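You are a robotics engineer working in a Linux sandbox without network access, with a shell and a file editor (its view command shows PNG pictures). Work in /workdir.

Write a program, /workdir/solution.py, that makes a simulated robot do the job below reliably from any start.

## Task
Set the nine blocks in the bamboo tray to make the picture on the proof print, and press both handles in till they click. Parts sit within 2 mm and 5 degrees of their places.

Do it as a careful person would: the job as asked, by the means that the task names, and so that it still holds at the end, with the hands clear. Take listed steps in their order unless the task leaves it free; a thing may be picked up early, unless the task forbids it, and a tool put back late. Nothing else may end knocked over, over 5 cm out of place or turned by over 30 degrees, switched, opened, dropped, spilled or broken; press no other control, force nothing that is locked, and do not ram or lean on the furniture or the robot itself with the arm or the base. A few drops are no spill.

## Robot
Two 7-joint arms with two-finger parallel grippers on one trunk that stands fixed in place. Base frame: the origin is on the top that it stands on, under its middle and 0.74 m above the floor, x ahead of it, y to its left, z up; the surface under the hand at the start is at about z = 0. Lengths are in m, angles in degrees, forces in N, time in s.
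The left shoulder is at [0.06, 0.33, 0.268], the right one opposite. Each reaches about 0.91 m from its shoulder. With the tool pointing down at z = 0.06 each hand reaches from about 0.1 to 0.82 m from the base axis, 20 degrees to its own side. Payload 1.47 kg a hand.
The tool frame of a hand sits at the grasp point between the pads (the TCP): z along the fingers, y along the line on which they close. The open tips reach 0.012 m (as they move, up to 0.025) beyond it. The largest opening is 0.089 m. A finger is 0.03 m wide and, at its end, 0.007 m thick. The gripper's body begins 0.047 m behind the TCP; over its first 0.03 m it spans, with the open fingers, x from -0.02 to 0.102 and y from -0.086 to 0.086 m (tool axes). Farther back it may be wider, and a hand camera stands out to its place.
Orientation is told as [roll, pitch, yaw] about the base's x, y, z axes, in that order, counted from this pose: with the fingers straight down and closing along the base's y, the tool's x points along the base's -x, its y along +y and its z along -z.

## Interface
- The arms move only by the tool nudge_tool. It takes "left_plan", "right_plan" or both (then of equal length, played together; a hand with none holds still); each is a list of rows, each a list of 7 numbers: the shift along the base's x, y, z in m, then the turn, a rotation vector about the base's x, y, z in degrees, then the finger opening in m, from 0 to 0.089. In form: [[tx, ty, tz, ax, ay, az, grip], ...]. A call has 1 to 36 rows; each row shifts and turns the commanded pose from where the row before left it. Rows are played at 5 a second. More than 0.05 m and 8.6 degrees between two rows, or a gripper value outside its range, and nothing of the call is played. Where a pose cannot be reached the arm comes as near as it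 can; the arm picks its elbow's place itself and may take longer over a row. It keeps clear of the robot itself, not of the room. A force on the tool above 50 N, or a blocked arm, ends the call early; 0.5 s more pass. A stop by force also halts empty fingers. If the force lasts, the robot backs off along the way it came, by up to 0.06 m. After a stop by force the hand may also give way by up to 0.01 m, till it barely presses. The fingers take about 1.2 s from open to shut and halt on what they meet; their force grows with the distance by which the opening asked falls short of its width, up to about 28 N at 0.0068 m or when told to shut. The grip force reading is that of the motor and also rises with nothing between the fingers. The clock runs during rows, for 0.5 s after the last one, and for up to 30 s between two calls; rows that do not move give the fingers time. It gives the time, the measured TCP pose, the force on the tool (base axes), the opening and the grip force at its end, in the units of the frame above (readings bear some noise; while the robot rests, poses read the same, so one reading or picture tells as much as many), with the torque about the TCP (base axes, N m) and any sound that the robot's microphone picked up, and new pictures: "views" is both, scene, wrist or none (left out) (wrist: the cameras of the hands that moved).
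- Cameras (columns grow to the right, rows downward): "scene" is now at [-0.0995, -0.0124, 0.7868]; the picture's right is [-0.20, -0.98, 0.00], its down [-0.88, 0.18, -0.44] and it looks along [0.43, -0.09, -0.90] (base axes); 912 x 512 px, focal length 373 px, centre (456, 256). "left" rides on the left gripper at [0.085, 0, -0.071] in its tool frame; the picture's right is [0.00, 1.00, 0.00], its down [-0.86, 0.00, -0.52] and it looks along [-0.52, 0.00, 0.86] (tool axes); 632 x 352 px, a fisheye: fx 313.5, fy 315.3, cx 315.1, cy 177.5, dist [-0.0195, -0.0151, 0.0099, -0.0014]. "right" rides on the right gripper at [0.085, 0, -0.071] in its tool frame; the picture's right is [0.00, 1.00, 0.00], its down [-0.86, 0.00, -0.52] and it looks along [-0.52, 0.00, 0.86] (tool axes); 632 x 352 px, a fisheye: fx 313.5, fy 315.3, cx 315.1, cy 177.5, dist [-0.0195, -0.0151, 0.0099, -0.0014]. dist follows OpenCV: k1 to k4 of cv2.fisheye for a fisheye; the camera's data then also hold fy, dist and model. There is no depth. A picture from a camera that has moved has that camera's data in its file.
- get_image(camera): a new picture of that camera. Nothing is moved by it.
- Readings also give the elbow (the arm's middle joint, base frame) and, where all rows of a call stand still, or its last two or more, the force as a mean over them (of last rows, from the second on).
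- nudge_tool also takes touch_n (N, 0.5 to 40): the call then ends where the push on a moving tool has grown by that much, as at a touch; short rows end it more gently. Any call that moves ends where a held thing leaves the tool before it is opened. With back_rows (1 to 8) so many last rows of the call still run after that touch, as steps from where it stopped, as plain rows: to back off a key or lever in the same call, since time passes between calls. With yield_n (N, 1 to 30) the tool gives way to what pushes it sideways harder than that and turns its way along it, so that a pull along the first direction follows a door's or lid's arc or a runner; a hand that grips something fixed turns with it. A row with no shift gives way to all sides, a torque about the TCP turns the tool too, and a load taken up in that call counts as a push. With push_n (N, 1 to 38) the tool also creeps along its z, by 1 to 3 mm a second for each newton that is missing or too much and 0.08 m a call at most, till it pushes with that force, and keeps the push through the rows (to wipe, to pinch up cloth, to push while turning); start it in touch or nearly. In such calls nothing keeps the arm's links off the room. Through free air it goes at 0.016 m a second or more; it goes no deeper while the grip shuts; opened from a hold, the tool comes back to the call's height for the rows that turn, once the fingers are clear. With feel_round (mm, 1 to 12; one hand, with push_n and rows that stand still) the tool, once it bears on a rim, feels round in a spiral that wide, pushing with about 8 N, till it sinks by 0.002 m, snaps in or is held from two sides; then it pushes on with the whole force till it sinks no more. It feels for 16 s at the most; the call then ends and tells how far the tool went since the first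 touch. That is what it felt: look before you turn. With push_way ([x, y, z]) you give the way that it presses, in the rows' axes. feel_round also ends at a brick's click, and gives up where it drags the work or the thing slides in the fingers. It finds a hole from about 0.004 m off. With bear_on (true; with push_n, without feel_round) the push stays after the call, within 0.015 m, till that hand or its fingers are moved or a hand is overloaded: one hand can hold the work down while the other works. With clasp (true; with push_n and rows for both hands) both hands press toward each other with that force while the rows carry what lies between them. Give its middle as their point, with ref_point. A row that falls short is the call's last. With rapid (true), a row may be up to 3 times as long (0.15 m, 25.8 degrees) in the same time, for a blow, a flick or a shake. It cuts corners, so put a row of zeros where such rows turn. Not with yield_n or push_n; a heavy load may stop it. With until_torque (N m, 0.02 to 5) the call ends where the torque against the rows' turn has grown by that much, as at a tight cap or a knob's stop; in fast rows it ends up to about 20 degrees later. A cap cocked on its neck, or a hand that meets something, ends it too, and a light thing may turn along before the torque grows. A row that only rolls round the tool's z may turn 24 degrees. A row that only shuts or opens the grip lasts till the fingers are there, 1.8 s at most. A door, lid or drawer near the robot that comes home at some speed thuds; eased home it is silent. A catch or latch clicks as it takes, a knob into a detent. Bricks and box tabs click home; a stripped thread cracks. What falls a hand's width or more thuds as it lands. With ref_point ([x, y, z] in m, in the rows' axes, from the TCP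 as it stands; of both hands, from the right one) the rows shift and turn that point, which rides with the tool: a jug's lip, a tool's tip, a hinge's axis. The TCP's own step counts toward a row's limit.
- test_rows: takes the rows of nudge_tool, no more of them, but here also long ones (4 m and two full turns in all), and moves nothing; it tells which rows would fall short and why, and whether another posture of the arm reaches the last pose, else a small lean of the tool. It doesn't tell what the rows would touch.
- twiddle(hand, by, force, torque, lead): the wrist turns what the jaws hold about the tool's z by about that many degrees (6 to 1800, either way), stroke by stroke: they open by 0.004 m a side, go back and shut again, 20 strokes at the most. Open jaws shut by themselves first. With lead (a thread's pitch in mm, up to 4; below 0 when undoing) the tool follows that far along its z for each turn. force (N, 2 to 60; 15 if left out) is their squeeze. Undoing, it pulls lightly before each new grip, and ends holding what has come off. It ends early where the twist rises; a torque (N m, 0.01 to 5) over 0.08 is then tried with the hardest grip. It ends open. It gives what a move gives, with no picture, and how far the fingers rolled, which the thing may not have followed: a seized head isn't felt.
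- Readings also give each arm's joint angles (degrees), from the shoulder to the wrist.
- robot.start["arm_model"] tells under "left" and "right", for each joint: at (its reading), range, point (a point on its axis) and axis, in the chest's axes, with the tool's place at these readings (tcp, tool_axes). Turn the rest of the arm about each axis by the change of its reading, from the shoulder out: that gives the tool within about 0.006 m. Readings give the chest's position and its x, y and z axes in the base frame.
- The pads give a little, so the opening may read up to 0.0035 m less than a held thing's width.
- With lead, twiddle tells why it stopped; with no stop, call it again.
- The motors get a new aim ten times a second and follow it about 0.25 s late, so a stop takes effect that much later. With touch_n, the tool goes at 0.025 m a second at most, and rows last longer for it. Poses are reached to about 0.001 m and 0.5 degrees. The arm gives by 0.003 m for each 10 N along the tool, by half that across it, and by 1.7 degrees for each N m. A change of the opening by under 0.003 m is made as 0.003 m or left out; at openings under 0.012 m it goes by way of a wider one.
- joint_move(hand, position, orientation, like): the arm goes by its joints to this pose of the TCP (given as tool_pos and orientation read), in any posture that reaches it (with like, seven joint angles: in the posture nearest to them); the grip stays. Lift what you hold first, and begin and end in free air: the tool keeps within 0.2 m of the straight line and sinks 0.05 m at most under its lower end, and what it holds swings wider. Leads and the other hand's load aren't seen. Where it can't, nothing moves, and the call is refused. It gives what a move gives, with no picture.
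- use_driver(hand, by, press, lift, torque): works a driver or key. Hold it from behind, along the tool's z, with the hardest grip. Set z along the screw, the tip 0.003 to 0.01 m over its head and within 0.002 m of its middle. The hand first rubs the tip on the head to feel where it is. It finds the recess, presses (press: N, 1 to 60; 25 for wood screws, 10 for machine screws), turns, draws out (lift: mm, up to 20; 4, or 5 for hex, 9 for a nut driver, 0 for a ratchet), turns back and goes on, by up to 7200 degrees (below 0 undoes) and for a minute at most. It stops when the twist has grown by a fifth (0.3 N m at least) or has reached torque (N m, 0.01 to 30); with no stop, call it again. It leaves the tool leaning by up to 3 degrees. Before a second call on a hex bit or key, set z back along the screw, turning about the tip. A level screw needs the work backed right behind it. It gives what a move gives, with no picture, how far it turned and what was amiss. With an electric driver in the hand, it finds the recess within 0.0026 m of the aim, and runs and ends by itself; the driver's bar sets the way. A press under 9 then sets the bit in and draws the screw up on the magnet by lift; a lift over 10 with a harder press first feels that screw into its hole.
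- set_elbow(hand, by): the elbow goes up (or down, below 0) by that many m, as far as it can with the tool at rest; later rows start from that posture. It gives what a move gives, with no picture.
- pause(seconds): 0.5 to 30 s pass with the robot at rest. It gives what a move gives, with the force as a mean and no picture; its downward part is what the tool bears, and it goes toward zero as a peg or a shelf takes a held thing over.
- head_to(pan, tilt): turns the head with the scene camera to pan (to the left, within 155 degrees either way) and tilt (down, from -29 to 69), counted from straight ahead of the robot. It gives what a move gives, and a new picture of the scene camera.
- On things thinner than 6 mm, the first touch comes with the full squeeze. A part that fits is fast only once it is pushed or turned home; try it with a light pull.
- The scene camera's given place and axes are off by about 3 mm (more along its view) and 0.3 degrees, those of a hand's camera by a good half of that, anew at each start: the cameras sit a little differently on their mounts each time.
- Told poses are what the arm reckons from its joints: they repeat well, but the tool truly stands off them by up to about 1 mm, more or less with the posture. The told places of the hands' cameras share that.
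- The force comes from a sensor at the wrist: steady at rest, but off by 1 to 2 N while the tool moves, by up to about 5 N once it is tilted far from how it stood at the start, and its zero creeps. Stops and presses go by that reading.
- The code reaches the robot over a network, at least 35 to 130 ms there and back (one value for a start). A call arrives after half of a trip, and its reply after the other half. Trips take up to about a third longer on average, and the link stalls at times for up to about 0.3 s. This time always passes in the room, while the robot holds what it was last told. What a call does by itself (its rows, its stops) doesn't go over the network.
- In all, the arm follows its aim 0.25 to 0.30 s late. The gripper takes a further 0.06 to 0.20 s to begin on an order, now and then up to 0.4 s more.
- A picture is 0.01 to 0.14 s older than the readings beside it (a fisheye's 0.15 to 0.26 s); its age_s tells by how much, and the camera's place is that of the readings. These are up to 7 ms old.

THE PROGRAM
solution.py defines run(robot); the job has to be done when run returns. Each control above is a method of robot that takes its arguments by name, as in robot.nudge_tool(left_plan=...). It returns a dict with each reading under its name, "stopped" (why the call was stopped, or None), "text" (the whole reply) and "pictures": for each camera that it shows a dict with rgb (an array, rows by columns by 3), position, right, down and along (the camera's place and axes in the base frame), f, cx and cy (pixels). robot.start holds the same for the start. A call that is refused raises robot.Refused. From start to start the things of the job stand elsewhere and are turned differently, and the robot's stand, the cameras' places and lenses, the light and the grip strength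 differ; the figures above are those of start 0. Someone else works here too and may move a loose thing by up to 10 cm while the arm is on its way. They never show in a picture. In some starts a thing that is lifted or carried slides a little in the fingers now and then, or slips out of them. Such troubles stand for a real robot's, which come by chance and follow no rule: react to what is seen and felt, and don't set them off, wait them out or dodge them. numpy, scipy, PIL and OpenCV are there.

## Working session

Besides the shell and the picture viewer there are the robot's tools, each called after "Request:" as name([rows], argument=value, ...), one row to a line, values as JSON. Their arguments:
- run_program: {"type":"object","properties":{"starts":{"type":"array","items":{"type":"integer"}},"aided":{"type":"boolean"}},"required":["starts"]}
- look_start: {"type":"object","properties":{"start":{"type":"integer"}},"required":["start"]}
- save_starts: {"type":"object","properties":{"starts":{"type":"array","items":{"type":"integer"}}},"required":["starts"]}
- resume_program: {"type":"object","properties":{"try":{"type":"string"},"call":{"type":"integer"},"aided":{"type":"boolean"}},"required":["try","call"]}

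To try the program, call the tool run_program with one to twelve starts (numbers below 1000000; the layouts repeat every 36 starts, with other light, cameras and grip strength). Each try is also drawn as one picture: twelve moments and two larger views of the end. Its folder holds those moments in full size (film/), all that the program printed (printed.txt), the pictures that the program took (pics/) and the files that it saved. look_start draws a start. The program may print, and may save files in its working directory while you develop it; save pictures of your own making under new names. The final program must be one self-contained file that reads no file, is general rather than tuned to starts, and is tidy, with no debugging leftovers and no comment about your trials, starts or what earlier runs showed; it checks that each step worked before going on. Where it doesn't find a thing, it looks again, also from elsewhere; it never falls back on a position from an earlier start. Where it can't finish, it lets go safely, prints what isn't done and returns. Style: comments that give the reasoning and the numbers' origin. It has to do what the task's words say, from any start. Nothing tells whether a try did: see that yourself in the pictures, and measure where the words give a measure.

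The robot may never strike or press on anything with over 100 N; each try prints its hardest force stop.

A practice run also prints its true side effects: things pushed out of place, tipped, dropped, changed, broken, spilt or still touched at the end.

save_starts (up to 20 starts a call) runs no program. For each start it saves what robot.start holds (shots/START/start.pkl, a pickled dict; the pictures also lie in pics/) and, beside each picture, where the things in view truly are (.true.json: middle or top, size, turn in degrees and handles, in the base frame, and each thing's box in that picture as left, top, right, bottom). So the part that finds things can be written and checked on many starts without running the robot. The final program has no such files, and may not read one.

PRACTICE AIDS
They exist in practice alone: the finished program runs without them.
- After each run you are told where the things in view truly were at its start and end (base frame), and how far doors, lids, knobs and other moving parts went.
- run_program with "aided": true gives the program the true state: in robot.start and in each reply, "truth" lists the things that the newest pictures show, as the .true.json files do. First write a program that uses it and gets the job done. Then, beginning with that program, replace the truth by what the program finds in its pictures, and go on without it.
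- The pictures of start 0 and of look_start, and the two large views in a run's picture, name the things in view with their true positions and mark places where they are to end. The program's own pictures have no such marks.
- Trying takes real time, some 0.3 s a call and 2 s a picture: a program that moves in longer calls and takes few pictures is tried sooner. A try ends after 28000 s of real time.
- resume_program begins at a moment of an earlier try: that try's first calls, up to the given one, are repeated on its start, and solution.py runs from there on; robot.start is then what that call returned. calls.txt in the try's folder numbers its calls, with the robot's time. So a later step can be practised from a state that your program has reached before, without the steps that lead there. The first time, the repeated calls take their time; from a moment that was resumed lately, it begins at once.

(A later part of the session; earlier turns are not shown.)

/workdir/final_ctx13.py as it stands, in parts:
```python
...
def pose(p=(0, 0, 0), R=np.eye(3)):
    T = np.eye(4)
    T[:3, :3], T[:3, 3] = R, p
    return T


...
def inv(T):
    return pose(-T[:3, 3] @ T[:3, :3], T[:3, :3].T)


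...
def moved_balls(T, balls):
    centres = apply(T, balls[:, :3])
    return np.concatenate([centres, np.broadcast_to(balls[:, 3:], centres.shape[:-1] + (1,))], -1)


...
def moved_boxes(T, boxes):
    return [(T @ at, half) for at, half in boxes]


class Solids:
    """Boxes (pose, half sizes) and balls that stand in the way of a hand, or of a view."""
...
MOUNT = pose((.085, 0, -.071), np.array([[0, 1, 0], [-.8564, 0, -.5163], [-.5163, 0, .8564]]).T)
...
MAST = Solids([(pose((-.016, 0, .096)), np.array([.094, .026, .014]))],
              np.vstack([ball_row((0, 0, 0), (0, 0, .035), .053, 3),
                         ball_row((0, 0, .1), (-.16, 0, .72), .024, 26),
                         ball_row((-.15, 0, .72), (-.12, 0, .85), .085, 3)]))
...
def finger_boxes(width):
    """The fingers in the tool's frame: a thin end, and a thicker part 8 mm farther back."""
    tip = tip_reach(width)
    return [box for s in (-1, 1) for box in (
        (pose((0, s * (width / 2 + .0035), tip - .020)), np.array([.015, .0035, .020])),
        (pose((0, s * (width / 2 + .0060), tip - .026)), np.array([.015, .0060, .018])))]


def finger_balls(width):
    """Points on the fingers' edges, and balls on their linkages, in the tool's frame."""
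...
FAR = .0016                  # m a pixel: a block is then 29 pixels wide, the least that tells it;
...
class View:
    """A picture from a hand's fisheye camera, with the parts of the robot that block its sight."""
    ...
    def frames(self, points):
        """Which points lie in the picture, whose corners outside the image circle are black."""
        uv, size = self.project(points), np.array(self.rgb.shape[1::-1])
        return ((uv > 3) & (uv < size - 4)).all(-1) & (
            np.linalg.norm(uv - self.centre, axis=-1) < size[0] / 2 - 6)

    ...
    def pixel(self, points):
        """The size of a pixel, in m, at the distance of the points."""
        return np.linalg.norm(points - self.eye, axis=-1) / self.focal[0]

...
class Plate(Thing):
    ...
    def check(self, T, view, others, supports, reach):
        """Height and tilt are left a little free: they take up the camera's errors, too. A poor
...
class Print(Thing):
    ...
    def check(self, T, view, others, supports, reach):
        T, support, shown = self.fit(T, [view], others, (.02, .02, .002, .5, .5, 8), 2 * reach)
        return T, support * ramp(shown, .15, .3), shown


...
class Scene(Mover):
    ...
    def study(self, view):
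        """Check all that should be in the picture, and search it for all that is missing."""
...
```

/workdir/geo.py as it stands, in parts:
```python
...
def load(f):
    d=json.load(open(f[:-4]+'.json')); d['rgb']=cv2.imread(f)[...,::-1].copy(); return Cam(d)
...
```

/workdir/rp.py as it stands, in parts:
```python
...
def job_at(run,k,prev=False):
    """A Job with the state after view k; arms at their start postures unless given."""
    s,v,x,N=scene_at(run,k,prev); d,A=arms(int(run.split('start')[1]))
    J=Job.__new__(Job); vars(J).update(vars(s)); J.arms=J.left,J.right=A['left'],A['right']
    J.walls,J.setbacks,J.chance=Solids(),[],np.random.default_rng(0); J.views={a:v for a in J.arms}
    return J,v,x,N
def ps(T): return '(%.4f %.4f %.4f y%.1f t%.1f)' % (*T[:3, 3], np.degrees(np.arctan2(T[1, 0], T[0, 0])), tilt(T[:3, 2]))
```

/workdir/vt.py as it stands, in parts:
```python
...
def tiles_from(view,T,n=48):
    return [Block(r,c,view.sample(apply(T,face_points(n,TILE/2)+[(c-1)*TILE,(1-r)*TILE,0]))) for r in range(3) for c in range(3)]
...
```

```bash
cd /workdir; sed -n 345,566p src/p2_vision.py; sed -n 648,672p src/p2_vision.py
```

```text
    T, support, _ = fingers.fit(tool, [outline], Solids(), (.003, .003, .003, .01, .01, .01), .006)
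    return (tool - T)[:3, 3] @ view.pose[:3, :3] * (support > .6)


class Plate(Thing):
    """The tray or the board: it lies about level at a known height, and is known by its
    outline, its holes and its log(blue / green)."""

    def __init__(self, name, boxes, edge_marks, height, lookalikes, blue):
        super().__init__(name, boxes, edge_marks)
        self.height, self.lookalikes, self.blue = height, lookalikes, blue
        self.own_marks = edge_marks
        self.cargo = []              # the boxes of what sits in it, in its own frame

    def fill(self, parts):
        """What sits in it hides some edges and shows others: a pocket's near rim stands out
        against a block's side."""
        self.cargo = [box for part in parts for box in part.solids(.0015, part.seat).boxes]
        filled = [part.seat[:3, 3] * (1, 1, 0) for part in parts if isinstance(part, Block)]
        self.marks = np.vstack([self.own_marks] + [
            marks(level_edge(middle + POCKET * outward, outward, POCKET, .01), Z, outward,
                  beyond=outward) for middle in filled for outward in SIDES])

    def showing(self, T, eye):
        beside = self.marks[:, 0] + .0012 * self.marks[:, 4]
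        return super().showing(T, eye) & ~Solids(self.cargo).hide(apply(inv(T), eye), beside)

    def stencil(self, yaw):
        """Its upper edges within 0.16 m of its frame, as in TopView.edge_field."""
        points, facing, across = (self.marks[:, k] @ turn(Z, yaw)[:3, :3].T for k in range(3))
        rim = int(.16 / CELL)
        cells = np.round(points[:, :2] / CELL).astype(int) + rim
        upper = (facing[:, 2] > .5) | (across[:, 2] > .5)
        upper &= ((cells >= 0) & (cells <= 2 * rim)).all(1)
        nx, ny, _ = (facing + across)[upper].T
        stencil = np.zeros((2 * rim + 1, 2 * rim + 1, 2))
        stencil[cells[upper, 1], cells[upper, 0]] = np.c_[nx ** 2 - ny ** 2, 2 * nx * ny]
        return stencil

    def guesses(self, view, top):
        """The best matches of its edges, and for the very best the poses that look much alike."""
        found = [pose(view.at_height(T[:3, 3], self.height), T[:3, :3])
                 for _, T in top.peaks(top.edge_field(), self.stencil, range(0, 360, 4), 3, .03)]
        return found + [found[0] @ change for change in self.lookalikes]

    def check(self, T, view, others, supports, reach):
        """Height and tilt are left a little free: they take up the camera's errors, too. A poor
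        fit is tried again from round about, as a pocket's upper edge can pass for its lower one."""
        fits = []
        for shift in (0 * X, *SIDES):
            rough, _, _ = self.fit(T @ pose(.004 * shift), [view], others,
                                   (.02, .02, .0005, .3, .3, 5), reach)
            fits.append(self.fit(rough, [view], others, (.01, .01, .002, 1.2, 1.2, 3), .003))
            if fits[-1][1] > .75 or fits[0][1] < .25:
                break
        T, support, shown = best_fit(fits)
        at, half = self.boxes[-1]
        points = apply(T @ at, lattice(*[np.linspace(-.9, .9, 31)] * 2, [1]) * half)
        points = points[view.sees(points, others + Solids(moved_boxes(T, self.cargo)))]
        if len(points) < 10 or shown < .1 or abs(T[2, 3] - self.height) > .008:
            return T, 0., shown
        coloured = np.mean(np.abs(chroma(view.sample(points[None]))[..., 1] - self.blue) < .2)
        return T, support * ramp(coloured, .2, .4), shown


def make_tray():
    """The pockets' walls are darker than the faces over and under them. Of the tray's outline
    only the top face's counts: the lower edges can't be told from their shadow."""
    walls = [marks(level_edge(middle - POCKET * inward + (up - 1) * POCKET_DEPTH / 2 * Z,
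                              inward, POCKET, .007), inward, up * Z, BRIGHTER)
             for middle in lattice(*[(-PITCH, 0, PITCH)] * 2, [0])
             for inward in SIDES for up in (-1, 1)]
    rim = [marks(level_edge(TRAY * outward, outward, TRAY @ np.abs(np.cross(outward, Z)), .007),
                 Z, outward) for outward in SIDES]
    return Plate('tray', [(pose(-TRAY[2] * Z), TRAY)],
                 np.vstack([*walls, *rim, hole_marks(HOLE_X)]), TRAY_TOP,
                 lookalikes=[pose(PITCH * way) for way in SIDES], blue=-.40)


def make_board():
    parts = [(-HOLDER[2] * Z, HOLDER), (np.array([-HOLDER_AT, 0, BOARD[2] - HOLDER_TOP]), BOARD)]
    edges = [box_marks(*part, .007) for part in parts]
    return Plate('board', [(pose(middle), half) for middle, half in parts],
                 np.vstack([hole_marks(HOLDER_HOLE_X), *edges]), HOLDER_TOP,
                 lookalikes=[turn(Z, angle) for angle in (90, 180, 270)], blue=.06)


class Print(Thing):
    """The proof print: nine tiles, with white lines 2 mm wide between them and a white margin."""

    def __init__(self):
        lines = [marks(level_edge(at * across, across, 1.5 * TILE, .008), Z, across, BRIGHTER)
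                 for across in SIDES for at in (-TILE / 2 - .001, TILE / 2 - .001, 1.5 * TILE)]
        # The box takes in the stand, which reaches 0.17 m behind the card's face.
        box = pose((0, CARD_ABOVE, -.085)), np.array([CARD, CARD, .085])
        super().__init__('print', [box], np.vstack(lines))

    def guesses(self, view, top):
        """It stands ahead of the robot and faces it: try those places for paint within a margin."""
        paint = blurred(vividness(view.rgb), 2) - .5
        inner = lattice(*[np.linspace(-1.35, 1.35, 6) * TILE] * 2, [0])
        margin = np.vstack([level_edge(1.62 * TILE * across, across, 1.5 * TILE, .04)
                            for across in SIDES])
        places = lattice(np.arange(.3, .85, .01), np.arange(-.6, .6, .01), [PRINT_HEIGHT])
        found = []
        for yaw in range(-130, -49, 8):
            R = turn(Z, yaw) @ turn(X, PRINT_SLOPE)
            score = sum(sign * view.sample(places[:, None] + apply(R, points), paint).mean(1)
                        for sign, points in ((1, inner), (-1, margin)))
            found.append((score.max(), shifted(R, places[score.argmax()])))
        return [T for _, T in sorted(found, key=lambda entry: -entry[0])[:3]]

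    def check(self, T, view, others, supports, reach):
        T, support, shown = self.fit(T, [view], others, (.02, .02, .002, .5, .5, 8), 2 * reach)
        return T, support * ramp(shown, .15, .3), shown


def face_points(count, half):
    """A grid on a square, in rows from its top; the outer 5 % are left out, as the print's
    lines cover them."""
    steps = ((np.arange(count) + .5) / count * 2 - 1) * .95 * half
    return np.dstack([*np.meshgrid(steps, -steps), np.zeros((count, count))])


def shifts(most, count):
    steps = np.linspace(-most, most, count)
    return np.array([pose(shift) for shift in lattice(steps, steps, [0])])


def signature(faces):
    """Unit vectors that say what faces (..., n, n, 3) look like. Half is their layout of hue,
    which glare leaves alone; half is their pattern, less smooth waves of white light."""
    n = faces.shape[-2]
    waves = unit(np.cos(np.pi * np.outer(range(n // 4), np.arange(n) + .5) / n))
    waves = np.float32(np.kron(waves, waves))
    colours = np.swapaxes(faces.reshape(*faces.shape[:-3], n * n, 3), -1, -2)
    hue = colours - colours.mean(-2, keepdims=True)
    pattern = colours - colours.mean(-1, keepdims=True)
    pattern = pattern - (pattern.mean(-2, keepdims=True) @ waves.T) @ waves
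    halves = [unit(part.reshape(*faces.shape[:-3], -1)) for part in (hue, pattern)]
    return np.concatenate(halves, -1) * .5 ** .5


def drawing_marks(tile):
    """Some 60 marks on the edges within a tile's drawing, as they lie on its block."""
    gy, gx = np.gradient(blurred(tile, 1.), axis=(0, 1))
    angle = np.arctan2(2 * (gx * gy).sum(-1), (gx ** 2 - gy ** 2).sum(-1)) / 2
    dx, dy = np.cos(angle), np.sin(angle)
    step = gx * dx[..., None] + gy * dy[..., None]
    strength = np.linalg.norm(step, axis=-1)
    x, y = np.meshgrid(*[np.arange(len(tile))] * 2)
    behind, ahead = (cv2.remap(strength, *np.float32([x + s * dx, y + s * dy]), cv2.INTER_LINEAR)
                     for s in (-1, 1))
    crest = (strength > np.maximum(behind, ahead)) & (strength > .06 * tile.mean())
    crest[:3] = crest[-3:] = crest[:, :3] = crest[:, -3:] = False
    found = marks(face_points(len(tile), FACE)[crest] + BLOCK[2] * Z, Z,
                  np.dstack([dx, -dy, 0 * dx])[crest], unit(step[crest]))
    return found[::len(found) // 60 + 1]


BLOCK_MARKS = box_marks(0 * Z, BLOCK - .0004, .003)      # its edges are slightly rounded
BLOCK_SPREAD = .01, .01, .006, 10, 10                    # it may lie on an edge of something
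STEEP = 40                                               # tipped by more, it leans or stands


class Block(Thing):
    """One block, known by its tile of the print."""
    COARSE, FINE = 10, 24    # pixels across its face, for the search and for the check
    width, depth = 2 * BLOCK[0], POCKET_DEPTH
    release = .052           # 3 mm a side, and the 7 mm of a finger, fit the 14 mm between blocks

    def __init__(self, row, column, tile):
        tile = np.float32(tile)
        super().__init__(f'block in row {row + 1}, column {column + 1}', [(pose(), BLOCK)],
                         np.vstack([BLOCK_MARKS, drawing_marks(tile)]))
        self.seats = [pose(((column - 1) * PITCH, (1 - row) * PITCH, BLOCK[2] - POCKET_DEPTH))]
        self.looks = {}
        for n in (self.COARSE, self.FINE):
            small = cv2.resize(blurred(tile, .35 * len(tile) / n), (n, n))
            # A block that is turned left by quarter turns shows its tile turned that way.
            self.looks[n] = signature(np.array([np.rot90(small, k) for k in range(4)]))

    @staticmethod
    def faces(view, poses, n):
        """What the view shows where the faces of blocks at these poses would be."""
        points = apply(poses, face_points(n, FACE).reshape(-1, 3) + BLOCK[2] * Z)
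        image = blurred(view.rgb, .3 * 2 * BLOCK[0] / n / view.pixel(poses[0, :3, 3]))
        return signature(view.sample(points, image).reshape(-1, n, n, 3))

    def likeness(self, view, poses):
        """For each pose: how like this block the view is there, turned by 0 to 3 quarters."""
        return self.faces(view, poses, self.FINE) @ self.looks[self.FINE].T

    def shows_at(self, T, view):
        """Is it there, to 1.5 mm, and the right way round?"""
        likeness = self.likeness(view, T @ shifts(.0015, 3)).max(0)
        return likeness.argmax() == 0 and likeness[0] > .75

    def check(self, T, view, others, supports, reach):
        """A round drawing looks much the same turned and shifted. So every quarter turn that
        comes near the best is fitted, each from its own best shift."""
        trials = T @ shifts(.0045, 7)
        rough, fits = self.likeness(view, trials), []
        for quarter in np.flatnonzero(rough.max(0) >= max(rough.max() - .12, min(rough.max(), .7))):
            T = trials[rough[:, quarter].argmax()] @ turn(Z, 90 * quarter)
            T, support, shown = self.fit(T, [view], others, (*BLOCK_SPREAD, 10), reach)
            likeness = self.likeness(view, T[None])[0]
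            upright = likeness.argmax() == 0 and tilt(T[:3, 2]) < STEEP
            fits.append((T, min(support + .3, ramp(likeness[0], .45, 1)) * upright, shown))
        T, quality, shown = best_fit(fits)
        return self.settled(T, view, supports), quality * ramp(shown, .4, .7), shown

    def fit_held(self, T, views, others, tool):
        """It may have slid farther than edges are looked for, so its face is matched first."""
        in_hand = inv(tool) @ T
        slides = lattice(np.linspace(-.0075, .0075, 11), [0], np.linspace(-.003, .009, 7),
                         [0], (-.2, -.1, 0, .1, .2), [0])
        trials = np.array([tool @ varied(in_hand, slide) for slide in slides])
        fit, matched = super().fit_held, trials[self.likeness(views[0], trials)[:, 0].argmax()]
        return best_fit(fit(start, views, others, tool) for start in (T, matched))



def block_guesses(view, patches, blocks):
    """Poses at which each of the blocks may be: the patches are matched with its tile at all
    turns, level and tipped as much as with one side on the board's edge."""
    tips = [pose()] + [turn(axis, 16) for axis in SIDES]
    trials = np.array([[pose(BLOCK[2] * Z) @ shift @ tip @ turn(Z, yaw) @ pose(-BLOCK[2] * Z)
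                        for shift in shifts(.009, 7) for yaw in range(0, 90, 10)] for tip in tips])
    found = {block: [] for block in blocks}
    for at in patches:
        faces = Block.faces(view, at @ trials.reshape(-1, 4, 4), Block.COARSE)
        for block in blocks:
            likeness = (faces @ block.looks[Block.COARSE].T).reshape(len(tips), -1)
            for tip, best in enumerate(likeness.argmax(1)):
                T = at @ trials[tip, best // 4] @ turn(Z, 90 * (best % 4))
                if likeness[tip, best] > .65:
                    found[block].append((likeness[tip, best], T))
    return {block: [T for _, T in sorted(found[block], key=lambda entry: -entry[0])[:5]]
            for block in blocks}


class Handle(Thing):
    """A dark brown bar on two posts; its light pegs hardly stand out from wood."""
    rounding, heart = .0015, BAR_AT
    sure, kept = .5, .36     # lower, as its quality is a product of two shares
    width, depth, release = 2 * BAR[0], PEG_LENGTH, .028
```

```bash
cd /workdir; cat > replay.py <<'EOF'
from rp import *
import json,os
def pics(run):
    fs=[f for f in glob.glob(f'runs/{run}/pics/*_[lr]*.png')]
    return sorted(fs,key=lambda f:(int(os.path.basename(f).split('_')[0]),f))
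def calib(dev):
    c={}
    for k in (0,1):
        x=pickle.load(open(f'runs/{dev}/v{k:03d}.pkl','rb')); c[x['side']]=x['gains'],x['offset']
    return c
def view_of(f,c,width=.06):
    p=json.load(open(f[:-3]+'json')); p['rgb']=cv2.imread(f)[...,::-1].copy(); side='left' if 'left' in f else 'right'
    v=View(p,*c[side],Solids()); T=View(p).pose@inv(MOUNT); l=finger_balls(width)
    v.blocked=MAST+Solids(moved_boxes(T,[(at,h+.002) for at,h in finger_boxes(width)]),moved_balls(T,l[l[:,3]>0])); v.name=os.path.basename(f)[:-4]; v.tool=T
    return v
def pic(run,n): return glob.glob(f'runs/{run}/pics/{n:03d}_[lr]*.png')[0]
EOF
cat > t_190.py <<'EOF'
from replay import *
run,dev='052_start190','053_start190'; c=calib(dev)
J,v,x,N=job_at(dev,11); J.edges_too=False
Y=N['yellow']; print('dev pose',ps(Y.pose))
v=view_of(pic(run,8),c,.089); T,q,_=J.print.check(J.print.pose,v,Solids(),None,.004); print('print',q)
Y=J.tiles[0,2]=tiles_from(v,T)[2]
for f in pics(run):
    n=int(os.path.basename(f).split('_')[0])
    if n>600: break
    v=view_of(f,c,.089 if n<49 else .06)
    was=Y.pose; J.study(v)
    if Y.seen_in is v or was is not None and v.frames(was[None,:3,3]).all() and v.pixel(was[:3,3])<FAR:
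        T,q,sh=J.check(Y,Y.pose,v,.004)
        print(v.name,'seen' if Y.seen_in is v else '----','MISSING' if Y.missing else '',ps(Y.pose),'q %.2f'%q,'blur %.4f px %.4f'%(Y.blur,v.pixel(Y.pose[:3,3])))
EOF
OMP_NUM_THREADS=1 timeout 550 python3 t_190.py
```

```text
dev pose (0.4140 0.1844 0.0201 y104.0 t5.6)
print 0.7698169418128612
000_left seen  (0.4140 0.1850 0.0181 y103.1 t2.3) q 0.94 blur 0.0017 px 0.0015
000_right seen  (0.4178 0.1840 0.0178 y102.4 t2.3) q 0.92 blur 0.0017 px 0.0015
008_right seen  (0.4147 0.1843 0.0176 y103.6 t1.0) q 0.97 blur 0.0013 px 0.0011
012_right seen  (0.4147 0.1843 0.0176 y103.6 t1.0) q 0.67 blur 0.0013 px 0.0013
029_right seen  (0.4147 0.1843 0.0176 y103.6 t1.0) q 0.90 blur 0.0013 px 0.0015
034_left seen  (0.4136 0.1830 0.0175 y103.7 t1.1) q 0.96 blur 0.0014 px 0.0012
042_left seen  (0.4096 0.1870 0.0255 y-44.8 t16.7) q 0.65 blur 0.0010 px 0.0010
065_right seen  (0.4096 0.1870 0.0255 y-44.8 t16.7) q 0.63 blur 0.0010 px 0.0009
073_right ----  (0.4096 0.1870 0.0255 y-44.8 t16.7) q 0.35 blur 0.0010 px 0.0008
081_right ----  (0.4096 0.1870 0.0255 y-44.8 t16.7) q 0.32 blur 0.0010 px 0.0008
092_right ----  (0.4096 0.1870 0.0255 y-44.8 t16.7) q 0.53 blur 0.0010 px 0.0008
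222_left ---- MISSING (0.4096 0.1870 0.0255 y-44.8 t16.7) q 0.53 blur 0.0010 px 0.0005
225_left ---- MISSING (0.4096 0.1870 0.0255 y-44.8 t16.7) q 0.55 blur 0.0010 px 0.0004
266_left seen  (0.4073 0.1825 0.0235 y-48.4 t13.6) q 0.64 blur 0.0007 px 0.0006
269_left seen  (0.4135 0.1837 0.0207 y132.7 t8.3) q 0.72 blur 0.0006 px 0.0005
274_left seen  (0.4149 0.1849 0.0195 y130.6 t4.9) q 0.73 blur 0.0007 px 0.0006
278_left seen  (0.4129 0.1816 0.0174 y42.3 t1.2) q 0.74 blur 0.0007 px 0.0006
282_left seen  (0.4128 0.1811 0.0178 y42.7 t1.6) q 0.70 blur 0.0006 px 0.0006
286_left seen  (0.4128 0.1806 0.0181 y43.3 t2.7) q 0.67 blur 0.0006 px 0.0005
293_left seen  (0.4118 0.1831 0.0184 y42.5 t2.8) q 0.70 blur 0.0007 px 0.0006
383_left seen  (0.4118 0.1831 0.0184 y42.5 t2.8) q 0.78 blur 0.0007 px 0.0010
390_left seen  (0.4118 0.1831 0.0184 y42.5 t2.8) q 0.74 blur 0.0007 px 0.0009
400_left seen  (0.4118 0.1831 0.0184 y42.5 t2.8) q 0.75 blur 0.0007 px 0.0009
407_left seen  (0.4124 0.1816 0.0173 y42.0 t0.2) q 0.73 blur 0.0006 px 0.0006
410_left seen  (0.4163 0.1851 0.0176 y132.1 t1.4) q 0.69 blur 0.0006 px 0.0005
415_left seen  (0.4134 0.1823 0.0181 y42.6 t2.2) q 0.68 blur 0.0007 px 0.0006
420_left seen  (0.4131 0.1815 0.0178 y42.0 t1.3) q 0.69 blur 0.0007 px 0.0006
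423_left seen  (0.4169 0.1846 0.0183 y131.7 t2.6) q 0.66 blur 0.0006 px 0.0005
428_left seen  (0.4168 0.1864 0.0189 y132.5 t3.5) q 0.70 blur 0.0006 px 0.0006
431_left seen  (0.4175 0.1864 0.0192 y132.8 t4.5) q 0.69 blur 0.0006 px 0.0005
439_left seen  (0.4156 0.1848 0.0176 y131.8 t1.4) q 0.70 blur 0.0007 px 0.0006
443_left seen  (0.4115 0.1813 0.0187 y42.0 t3.9) q 0.70 blur 0.0005 px 0.0005
448_left seen  (0.4147 0.1846 0.0195 y131.1 t4.8) q 0.73 blur 0.0007 px 0.0006
452_left seen  (0.4160 0.1853 0.0172 y133.3 t0.4) q 0.73 blur 0.0007 px 0.0006
455_left seen  (0.4131 0.1811 0.0180 y42.3 t1.8) q 0.70 blur 0.0006 px 0.0005
460_left seen  (0.4129 0.1809 0.0181 y43.4 t2.7) q 0.69 blur 0.0006 px 0.0006
464_left seen  (0.4151 0.1849 0.0188 y131.0 t3.8) q 0.71 blur 0.0007 px 0.0006
468_left seen  (0.4130 0.1808 0.0182 y43.0 t3.1) q 0.75 blur 0.0007 px 0.0006
473_left seen  (0.4128 0.1814 0.0176 y42.2 t1.5) q 0.70 blur 0.0006 px 0.0006
476_left seen  (0.4132 0.1798 0.0200 y44.2 t5.9) q 0.67 blur 0.0006 px 0.0005
481_left seen  (0.4130 0.1793 0.0215 y44.1 t9.7) q 0.71 blur 0.0006 px 0.0006
485_left seen  (0.4127 0.1801 0.0201 y43.3 t6.7) q 0.70 blur 0.0006 px 0.0006
488_left seen  (0.4131 0.1795 0.0200 y44.9 t7.8) q 0.67 blur 0.0005 px 0.0005
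493_left seen  (0.4132 0.1789 0.0212 y45.1 t9.4) q 0.69 blur 0.0006 px 0.0006
496_left seen  (0.4134 0.1790 0.0200 y45.6 t8.1) q 0.66 blur 0.0006 px 0.0005
502_left seen  (0.4113 0.1812 0.0213 y41.7 t8.7) q 0.68 blur 0.0006 px 0.0006
506_left seen  (0.4148 0.1848 0.0209 y130.6 t9.8) q 0.69 blur 0.0006 px 0.0006
510_left seen  (0.4173 0.1836 0.0188 y131.5 t3.2) q 0.76 blur 0.0008 px 0.0006
513_left seen  (0.4175 0.1843 0.0180 y131.5 t2.9) q 0.70 blur 0.0007 px 0.0005
518_left seen  (0.4124 0.1810 0.0203 y41.6 t6.6) q 0.73 blur 0.0006 px 0.0006
522_left seen  (0.4139 0.1802 0.0186 y43.2 t3.2) q 0.72 blur 0.0008 px 0.0006
526_left seen  (0.4179 0.1840 0.0183 y131.6 t2.5) q 0.71 blur 0.0007 px 0.0005
531_left seen  (0.4129 0.1818 0.0177 y42.5 t1.5) q 0.74 blur 0.0006 px 0.0006
535_left seen  (0.4084 0.1843 0.0181 y-48.4 t2.1) q 0.75 blur 0.0008 px 0.0006
538_left seen  (0.4110 0.1805 0.0181 y42.8 t1.8) q 0.75 blur 0.0008 px 0.0005
547_left seen  (0.4115 0.1826 0.0196 y41.8 t5.1) q 0.74 blur 0.0006 px 0.0006
552_left seen  (0.4111 0.1829 0.0207 y41.9 t6.7) q 0.73 blur 0.0006 px 0.0006
556_left seen  (0.4151 0.1866 0.0184 y133.0 t2.8) q 0.72 blur 0.0006 px 0.0006
560_left seen  (0.4119 0.1832 0.0184 y42.7 t3.2) q 0.74 blur 0.0006 px 0.0006
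564_left seen  (0.4069 0.1872 0.0215 y-48.5 t9.0) q 0.75 blur 0.0006 px 0.0006
568_left seen  (0.4052 0.1864 0.0235 y-46.5 t12.2) q 0.74 blur 0.0006 px 0.0006
572_left seen  (0.4060 0.1864 0.0240 y-44.3 t14.8) q 0.72 blur 0.0006 px 0.0006
576_left seen  (0.4055 0.1859 0.0248 y-46.1 t16.9) q 0.69 blur 0.0006 px 0.0006
581_left seen  (0.4059 0.1870 0.0247 y-45.8 t15.8) q 0.69 blur 0.0006 px 0.0006
584_left seen  (0.4050 0.1858 0.0251 y-45.0 t16.1) q 0.65 blur 0.0005 px 0.0005
594_left seen  (0.4105 0.1825 0.0256 y44.5 t16.2) q 0.68 blur 0.0006 px 0.0006
```

```bash
cd /workdir; sed -n 668,765p src/p2_vision.py; grep -n "PICK\|INSPECT" runs/053_start195/log.txt | tail -6;  ls runs/053_start195/v*.pkl | wc -l
```

```text
class Handle(Thing):
    """A dark brown bar on two posts; its light pegs hardly stand out from wood."""
    rounding, heart = .0015, BAR_AT
    sure, kept = .5, .36     # lower, as its quality is a product of two shares
    width, depth, release = 2 * BAR[0], PEG_LENGTH, .028

    def __init__(self, number):
        brown = [(BAR_AT, BAR)] + [(np.array([0, y, POST_Z]), POST) for y in (-HOLE_Y, HOLE_Y)]
        pegs = [((0, y, HANDLE_FOOT + PEG_LENGTH / 2), np.array([PEG_R, PEG_R, PEG_LENGTH / 2]))
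                for y in (-HOLE_Y, HOLE_Y)]
        edges = [box_marks(middle, half - self.rounding, .003, BRIGHTER) for middle, half in brown]
        super().__init__(f'handle {number}', [(pose(at), half) for at, half in brown + pegs],
                         np.vstack(edges))
        self.seats = [flat(x, 0, POST[2] - POST_Z, yaw)
                      for x in (-HOLE_X, HOLE_X) for yaw in (0, 180)]

    def showing(self, T, eye):
        """Only its outline shows: edges with the face beyond turned away, and no part behind."""
        eye = apply(inv(T), eye)
        points, facing, across, _, beyond = self.marks.transpose(1, 0, 2)
        ray = unit(points - eye)
        side = unit(facing * np.abs((across * ray).sum(1, keepdims=True))
                    + across * np.abs((facing * ray).sum(1, keepdims=True)))
        past = points + (self.rounding + .0015) * side
        return (((facing * ray).sum(1) < 0) & ((beyond * ray).sum(1) > 0)
                & ~Solids(self.boxes[:3]).hide(eye, eye + 2 * (past - eye)))

    def guesses(self, view, top):
        """Brown bars, each taken as a handle's at all the ways in which it can lie or stand."""
        def stencil(yaw):
            x, y, _ = np.abs(stencil_points(.070, yaw)).transpose(2, 0, 1)
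            between_posts = (np.abs(x - .021) < .005) & (y < .028)
            past_ends = (x < .01) & (np.abs(y - .065) < .004)
            return contrast_stencil((x < BAR[0]) & (y < BAR[1]), between_posts | past_ends)

        brown, found = brownness(blurred(top.rgb, .7)), []
        for score, at in top.peaks(brown, stencil, range(0, 180, 6), 4, .025):
            for roll in (90, -90, 0, 180) * (score > .25):
                T = pose(R=at[:3, :3]) @ turn(Y, roll) @ pose(-BAR_AT)
                height = BOARD[2] - apply(T, self.outline[:, :3])[:, 2].min()
                found.append(shifted(T, view.at_height(at[:3, 3], height)))
        return found

    def overlap(self, T, view, others):
        """How well the brown in the picture fills this outline and stays within it (0 to 1)."""
        ray = unit(T[:3, 3] - view.eye)
        across = unit(np.cross(ray, T[:3, 1]))
        grid = lattice(np.arange(-.04, .04, .002), np.arange(-.07, .07, .002))
        points = T[:3, 3] + grid @ [across, np.cross(across, ray)]
        points = points[view.sees(points, others)]
        inside, near, within = (
            Solids(self.solids(grown, T).boxes[:3]).hide(view.eye, 2 * points - view.eye)
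            for grown in (-.001, .003, .02))
        if not inside.any():
            return 0.
        brown = ramp(view.handles_alone.sample(points[None])[0, :, 0], 200, 130)
        return brown[inside].sum() / (inside.sum() + brown[within & ~near].sum())

    def rested(self, T, view, supports):
        """Its outline tells little of how it is tipped. But it either stands straight, or lies
        with its weight as low as what is under it allows."""
        along = unit(T[:3, 1] * [1, 1, 0])
        bar = pose(apply(T, BAR_AT), np.c_[np.cross(along, Z), along, Z])
        roll = 90 * round(np.degrees(np.arctan2(T[:3, 2] @ bar[:3, 0], T[2, 2])) / 90)
        tips = lattice(range(-14, 15, 2), range(-30, 31, 3) if abs(roll) == 90 else [0])
        turns = Rotation.from_euler('XY', tips + (0, roll), degrees=True).as_matrix()
        poses = bar @ stacked(0, turns) @ pose(-BAR_AT)
        sinks = supports.headroom(apply(poses, self.outline[:, :3]))
        weight_at = apply(poses, [.6 * BAR_AT])[:, 0, 2] - sinks
        return self.settled(poses[weight_at.argmin()], view, supports, .03)

    def support_at(self, T, views, others):
        return self.fit(T, views, others, (.0003, .0003, .0003, .3, .3, .3), .0015)[1]

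    def fit_held(self, T, views, others, tool):
        """It may have swung about the finger tips, so its brown is looked for at several angles."""
        fit, tips = super().fit_held, tool @ pose(.018 * Z)
        brown = [view.handles_alone for view in views]
        starts = [T] + [fit(tips @ turn(Y, swing) @ inv(tips) @ T, brown, others, tool, .008)[0]
                        for swing in (0, 6, -6, 12, -12)]
        return max((fit(start, views, others, tool, .002) for start in starts),
                   key=lambda found: found[1] * self.overlap(found[0], views[0], others))

    def check(self, T, view, others, supports, reach):
        T = self.settled(T, view, supports, .03)
        for share, tipped in ((2, 10), (1, 1)):
            spread = .01, .01, .001, tipped, tipped, 15
            T, _, _ = self.fit(T, [view.handles_alone], others, spread, share * reach)
            T = self.rested(T, view, supports)
        T, support, shown = self.fit(T, [view], others, (.003, .003, .0005, .5, .5, 5), .0015)
        # Seen from an end, one that stands looks just like one on its back, which is far rarer.
        likely = .8 if tilt(T[:3, 2]) > 150 else 1
        # Close up, its edges fade into its own shadow; but then its brown tells all the better.
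        overlap = self.overlap(T, view, others)
        support = max(support, .6 * ramp(overlap, .75, .95))
        return T, likely * overlap * support * ramp(shown, .4, .7), shown
182: 615.5 == PICK red
199: 665.7 == PICK yellow
212: 703.9 == INSPECT
215: 798.4 == PICK handle 1
235: 871.3 == PICK handle 2
256: 983.9 == INSPECT
97
```

```bash
cd /workdir && wc -l src/*.py solution.py && cat final.sh mk.sh && cat src/p3_motion.py
```

```text
   341 src/p1_geometry.py
   763 src/p2_vision.py
   270 src/p3_motion.py
   380 src/p4_scene.py
   679 src/p5_task.py
  2441 solution.py
  4874 total
python3 build.py solution.py src/p1_geometry.py src/p2_vision.py src/p3_motion.py src/p4_scene.py src/p5_task.py && python3 -c "import ast;ast.parse(open(\"solution.py\").read())"
python3 build.py solution.py src/p1_geometry.py src/p2_vision.py src/p3_motion.py src/p4_scene.py src/p5_task.py dev.py $1 && python3 -c "import ast;ast.parse(open('solution.py').read())"
# ------------------------------------------------------------------------------------------
# Moving the arms
# ------------------------------------------------------------------------------------------
CEILING_OF_PARTS = .068      # a handle that is seated in the tray, the tallest part, ends at 0.064
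CRUISE = .085                # the lowest point of hand and load at the ends of a long move
ARM_GAP, FINGER_GAP = .010, .0015      # kept round the ball outlines, and at the tips in a grasp
JOINT_WEIGHTS = np.array([1, 1, .7, .7, .4, .4, .3])     # about how far each joint moves things


def cost_of(option):
    """Options are tuples that begin with their cost. All costs count in weighted degrees of joint
    motion: each risk is priced at the detour that is worth making to avoid it."""
    return option[0]


def ways(a, b, loaded):
    """The cost of going from each of the postures a to each of b. To bend the wrist the other
    way tips the hand by some 45 degrees, from where a load that slips falls badly."""
    a, b = np.atleast_2d(a, b)
    flips = a[:, 5:6] * b[:, 5] < 0
    return cdist(a * JOINT_WEIGHTS, b * JOINT_WEIGHTS) + (350 if loaded else 40) * flips


class Trouble(Exception):
    """A step didn't work out; the caller looks again and tries anew."""


class Slip(Exception):
    """The load has left the fingers, so whatever was being done with it is over."""


class Arm(Kinematics):
    def __init__(self, side, start):
        super().__init__(side, start)
        self.side, self.outward = side, np.sign(self.shoulder[1])
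        self.opening, self.load = OPEN, None         # the opening asked, and the part held
        self.read(start)
        self.aim = self.tool                         # the commanded pose
        self.waypoints = np.vstack([self.spread_postures((.1, -.2), (.5, .55), 500),
                                    self.spread_postures((-.08, .12), (.12, .22), 80)])
        self.trail = self.q[None]                    # the last route: a way out of a tight place

    def read(self, reply):
        angles = Rotation.from_euler('xyz', reply[self.side + '_orientation'], degrees=True)
        self.tool = pose(reply[self.side + '_tool_pos'], angles.as_matrix() @ DOWN)
        self.q = np.array(reply[self.side + '_joint angles'])
        self.width = reply[self.side + '_grip_width']
        self.force = np.array(reply[self.side + '_ft_force'])
        if self.load:
            self.load.pose = self.tool @ self.load.in_hand

    def unload(self):
        part, self.load = self.load, None
        part.in_hand, part.blur = None, np.inf
        return part

    def spread_postures(self, low, high, count):
        """Postures to route through, with the hand pointing about down over a stretch of table:
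        the work area, or the gap between the mast and the arm's own column."""
        rng, found = np.random.default_rng(0), []
        while len(found) < count:
            place = rng.uniform((*low, .12), (*high, rng.choice((.16, .42)))) * (1, self.outward, 1)
            q = self.solve(varied(flat(*place, rng.uniform(0, 360)) @ pose(R=DOWN),
                                  np.r_[0, 0, 0, rng.normal(0, .15, 3)]), 12)
            q = q[self.slack(q) > 10]
            found += list(rng.permutation(q)[:2])
        return np.array(found)

    def hand_balls(self, width=None):
        """Gripper and load in the tool's frame; with a width, the bare gripper at that opening."""
        balls = [BODY_BALLS, finger_balls(self.width if width is None else width)]
        if self.load and width is None:
            balls.append(moved_balls(self.load.in_hand, self.load.outline))
        return np.vstack(balls)

    def solids(self, spare=0.):
        """The whole arm as an obstacle, its links made thicker by spare."""
        links, hand = self.arm_balls(self.q)[0][0] + (0, 0, 0, spare), self.hand_balls()
        return Solids(moved_boxes(self.tool, finger_boxes(self.width)),
                      np.vstack([links, moved_balls(self.tool, hand[hand[:, 3] > 0])]))

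    def own_gap(self, links, hand):
        """Distance of the wrist and the hand from this arm's own column and upper arm."""
        outer = np.concatenate([links[:, -len(LINK_BALLS[-1]):], hand[:, hand[0, :, 3] > 0]], 1)
        upper = links[:, :len(LINK_BALLS[0]) + len(LINK_BALLS[1])]
        between = np.linalg.norm(outer[:, :, None, :3] - upper[:, None, :, :3], axis=-1)
        return np.minimum((between - outer[:, :, None, 3] - upper[:, None, :, 3]).min((1, 2)),
                          Solids(balls=self.column_balls()).gap(np.concatenate([outer, hand], 1)))

    def links_gap(self, links, hand, solids):
        """How far the links keep from the solids, from the arm itself and over all the parts."""
        over_parts = bottom(links) - CEILING_OF_PARTS
        return np.min([solids.gap(links), self.own_gap(links, hand), over_parts], 0)

    def strain(self, q):
        """A cost for postures that joint_move may refuse or alter: the elbow folded up, stuck
        out to either side, or low."""
        elbow = self.links(q)[2][:, :3, 3] - self.shoulder
        return (6 * np.maximum(q[:, 3] - 150, 0) + 1500 * np.maximum(np.abs(elbow[:, 1]) - .18, 0)
                + .6 * np.maximum(np.abs(q[:, 1]) - 50, 0) ** 2)

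    def postures(self, T, solids, hand):
        """The postures that reach T with the links clear, and how awkward each one is."""
        q = self.solve(T, 4)
        q = q[self.slack(q) > 5]
        if not len(q):
            return q, np.zeros(0)
        hands = np.broadcast_to(moved_balls(T, hand), (len(q), *hand.shape))
        gap = self.links_gap(self.arm_balls(q)[0], hands, solids)
        # The controller shifts the elbow a little during rows: so room to spare counts, and
        # so does distance from the joint limits, a stretched elbow and a straight wrist.
        room = np.min([self.slack(q), q[:, 3] - 20, np.abs(q[:, 5]) - 10], 0)
        cost = 3 * np.maximum(25 - room, 0) + 2000 * np.maximum(.05 - gap, 0) + self.strain(q)
        return q[gap > ARM_GAP], cost[gap > ARM_GAP]

    def approach(self, poses, solids, hand):
        """Like postures, for the first pose, if the arm can go on from it to the others."""
        q, cost = self.postures(poses[-1], solids, hand)
        for T in poses[-2::-1]:
            if not len(q):
                break
            before, own = self.postures(T, solids, hand)
            jump = cdist(before, q, 'chebyshev')
            onward = np.where(jump < 25, cost, np.inf).min(1, initial=np.inf)
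            q, cost = before[onward < np.inf], np.maximum(own, onward)[onward < np.inf]
        return q, cost

    def effort(self, q, cost):
        """The cost of the best of some postures, with the way there."""
        return np.min(cost + ways(self.q, q, self.load), initial=np.inf)

    def room_and_fall(self, q, solids):
        """For each posture: the room that is left over the gaps to be kept, and how far a load
        would fall. Behind the robot's feet it would miss the table."""
        links, tool = self.arm_balls(q)
        hand = moved_balls(tool, self.hand_balls())
        gap = np.minimum(self.links_gap(links, hand, solids), solids.gap(hand))
        fall = bottom(hand) + TABLE_HEIGHT * (tool[:, 0, 3] < -.09)
        return np.minimum(gap - ARM_GAP, bottom(hand) - CEILING_OF_PARTS), fall * bool(self.load)

    def route(self, goals, cost, solids):
        """Postures from here to the best goal, joined by clear straight lines in joint space.
        Lines are checked only once they lie on the shortest route."""
        best = np.argsort(cost + ways(self.q, goals, self.load)[0])
        best = best[np.unique(np.round(goals[best] / 25), axis=0, return_index=True)[1]]
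        nodes = np.vstack([self.q, goals[best], self.trail, self.waypoints])
        ends = np.arange(1, 1 + len(best))
        room, fall = self.room_and_fall(nodes, solids)
        # Each stop costs a little, and more so where a load that slips would fall far.
        toll = 10 + self.strain(nodes) / 2 + 600 * np.maximum(fall - .12, 0)
        direct = ways(nodes, nodes, self.load)
        length = direct + toll[:, None]
        length[:, 1 + len(best):][:, room[1 + len(best):] < 0] = np.inf
        clear = set()
        for _ in range(300):
            far, before = dijkstra(length, indices=0, return_predecessors=True)
            path = [ends[np.argmin(far[ends] + cost[best])]]
            if far[path[0]] == np.inf:
                break
            while path[0]:
                path.insert(0, before[path[0]])
            unchecked = [pair for pair in zip(path, path[1:]) if pair not in clear]
            for a, b in unchecked:
                steps = int(np.abs((nodes[b] - nodes[a]) * JOINT_WEIGHTS).sum() / 2.5) + 2
                line = np.linspace(nodes[a], nodes[b], steps)
                room_on_line, fall_on_line = self.room_and_fall(line, solids)
                # An end that is already tight may be left, or reached, by a line no tighter.
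                if room_on_line.min() < min(0, room[a], room[b]) - .001:
                    length[a, b] = np.inf
                    # Lines that pass close by the same posture are likely blocked as well.
                    via = ways(line[room_on_line.argmin()], nodes, self.load)
                    length += 30 * (via + via.T < direct + 3)
                    break
                clear.add((a, b))
                if (higher := fall_on_line.max() - max(fall[a], fall[b])) > .06:
                    length[a, b] += 200 + 1500 * higher
                    break
            else:
                self.trail = nodes[path]
                return self.trail
        raise Trouble(f'no clear way for the {self.side} arm')


class Mover:
    """The robot's calls, with the readings kept."""

    def __init__(self, robot):
        self.robot = robot
        self.arms = self.left, self.right = Arm('left', robot.start), Arm('right', robot.start)
        self.clicked, self.time = False, 0.

    def other(self, arm):
        return self.right if arm is self.left else self.left

    def call(self, control, **arguments):
        try:
            reply = getattr(self.robot, control)(**arguments)
        except self.robot.Refused as refusal:
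            raise Trouble(f'{control} was refused: {refusal}') from None
        for arm in self.arms:
            arm.read(reply)
            # Rows count from the commanded pose; after a stop that is no longer where they led.
            off, turned = apart(arm.aim, arm.tool)
            if reply['stopped'] or off > .003 or turned > 2:
                arm.aim = arm.tool
        self.time = reply['time']
        self.clicked |= bool(re.search('heard:.*(snap|click)', reply['text']))
        lost = 'held thing left' in str(reply['stopped'])
        for arm in self.arms:
            # The pads give by 3.5 mm at most, so an opening 5 mm short has nothing in it.
            if arm.load and (lost or arm.width < arm.load.width - .005):
                part = arm.unload()
                part.missing = True
                raise Slip(f'the {part.name} slipped out of the fingers')
        return reply

    def swing(self, arm, route):
        """Follow a route. joint_move picks its own way, so it is given short pieces, and none
        that tips a load by the 30 degrees that it refuses."""
        for a, b in zip(route, route[1:]):
            pointing = arm.links(np.linspace(a, b, 21))[-1][:, :3, 2]
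            tipping = 20 * np.degrees(np.linalg.norm(np.diff(pointing, axis=0), axis=1).max())
            pieces = max(np.abs((b - a) * JOINT_WEIGHTS).max() / 35, tipping / 26 * bool(arm.load))
            stops = np.linspace(a, b, int(pieces) + 2)
            for since, q in zip(stops, stops[1:]):
                if stopped := self.turn_joints(arm, since, q)['stopped']:
                    self.turn_joints(arm, arm.q, since)     # away from what it met, as it came
                    raise Trouble(f'the {arm.side} arm was stopped on its way: {stopped}')
                T = arm.links(q)[-1][0]
                off, turned = apart(arm.tool, T)
                if off > .005 or turned > 3 or np.abs(arm.q - q).max() > 30:
                    raise Trouble(f'the {arm.side} arm did not come out as planned')
                arm.aim = T

    def turn_joints(self, arm, since, q):
        """From one posture to the next. Where joint_move refuses that, it is played as rows."""
        path = arm.links(np.linspace(since, q, 31)[1:])[-1]
        angles = Rotation.from_matrix(path[-1, :3, :3] @ DOWN).as_euler('xyz', degrees=True)
        try:
            return self.call('joint_move', hand=arm.side, position=path[-1, :3, 3].tolist(),
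                             orientation=angles.tolist(), like=q.tolist())
        except Trouble:
            return self.play(arm, path)

    def play(self, arm, poses, **options):
        """One row to each of the poses. Rows are played to 0.1 mm, so they are rounded here,
        and each makes up for the rounding of the one before."""
        rows = []
        for T in poses:
            d = difference(arm.aim, T)
            shift, spin = np.round(d[:3], 4), np.round(np.degrees(d[3:]), 1)
            arm.aim = varied(arm.aim, np.r_[shift, np.radians(spin)])
            rows.append([*shift.tolist(), *spin.tolist(), arm.opening])
        return self.call('nudge_tool', **{arm.side + '_plan': rows}, **options)

    def line(self, arm, T, step=.02, opening=None, **options):
        """Move the tool straight to T, in rows of about that step, of which a call takes 36."""
        arm.opening = arm.opening if opening is None else opening
        way, turned = apart(arm.aim, T)
        shares = np.linspace(0, 1, min(int(max(way / step, turned / 6)), 35) + 2)[1:]
        poses = [varied(arm.aim, share * difference(arm.aim, T)) for share in shares]
        return self.play(arm, poses, **options)

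    def grip(self, arm, opening):
        return self.line(arm, arm.aim, opening=opening)

    def steer(self, arm, T, step=.02, **options):
        """Like line, but make up for how far the tool stands off its aim, some 0.5 mm. That
        stays the same for as long as the joints keep turning the same way."""
        return self.line(arm, varied(T, difference(arm.tool, arm.aim)), step, **options)
```

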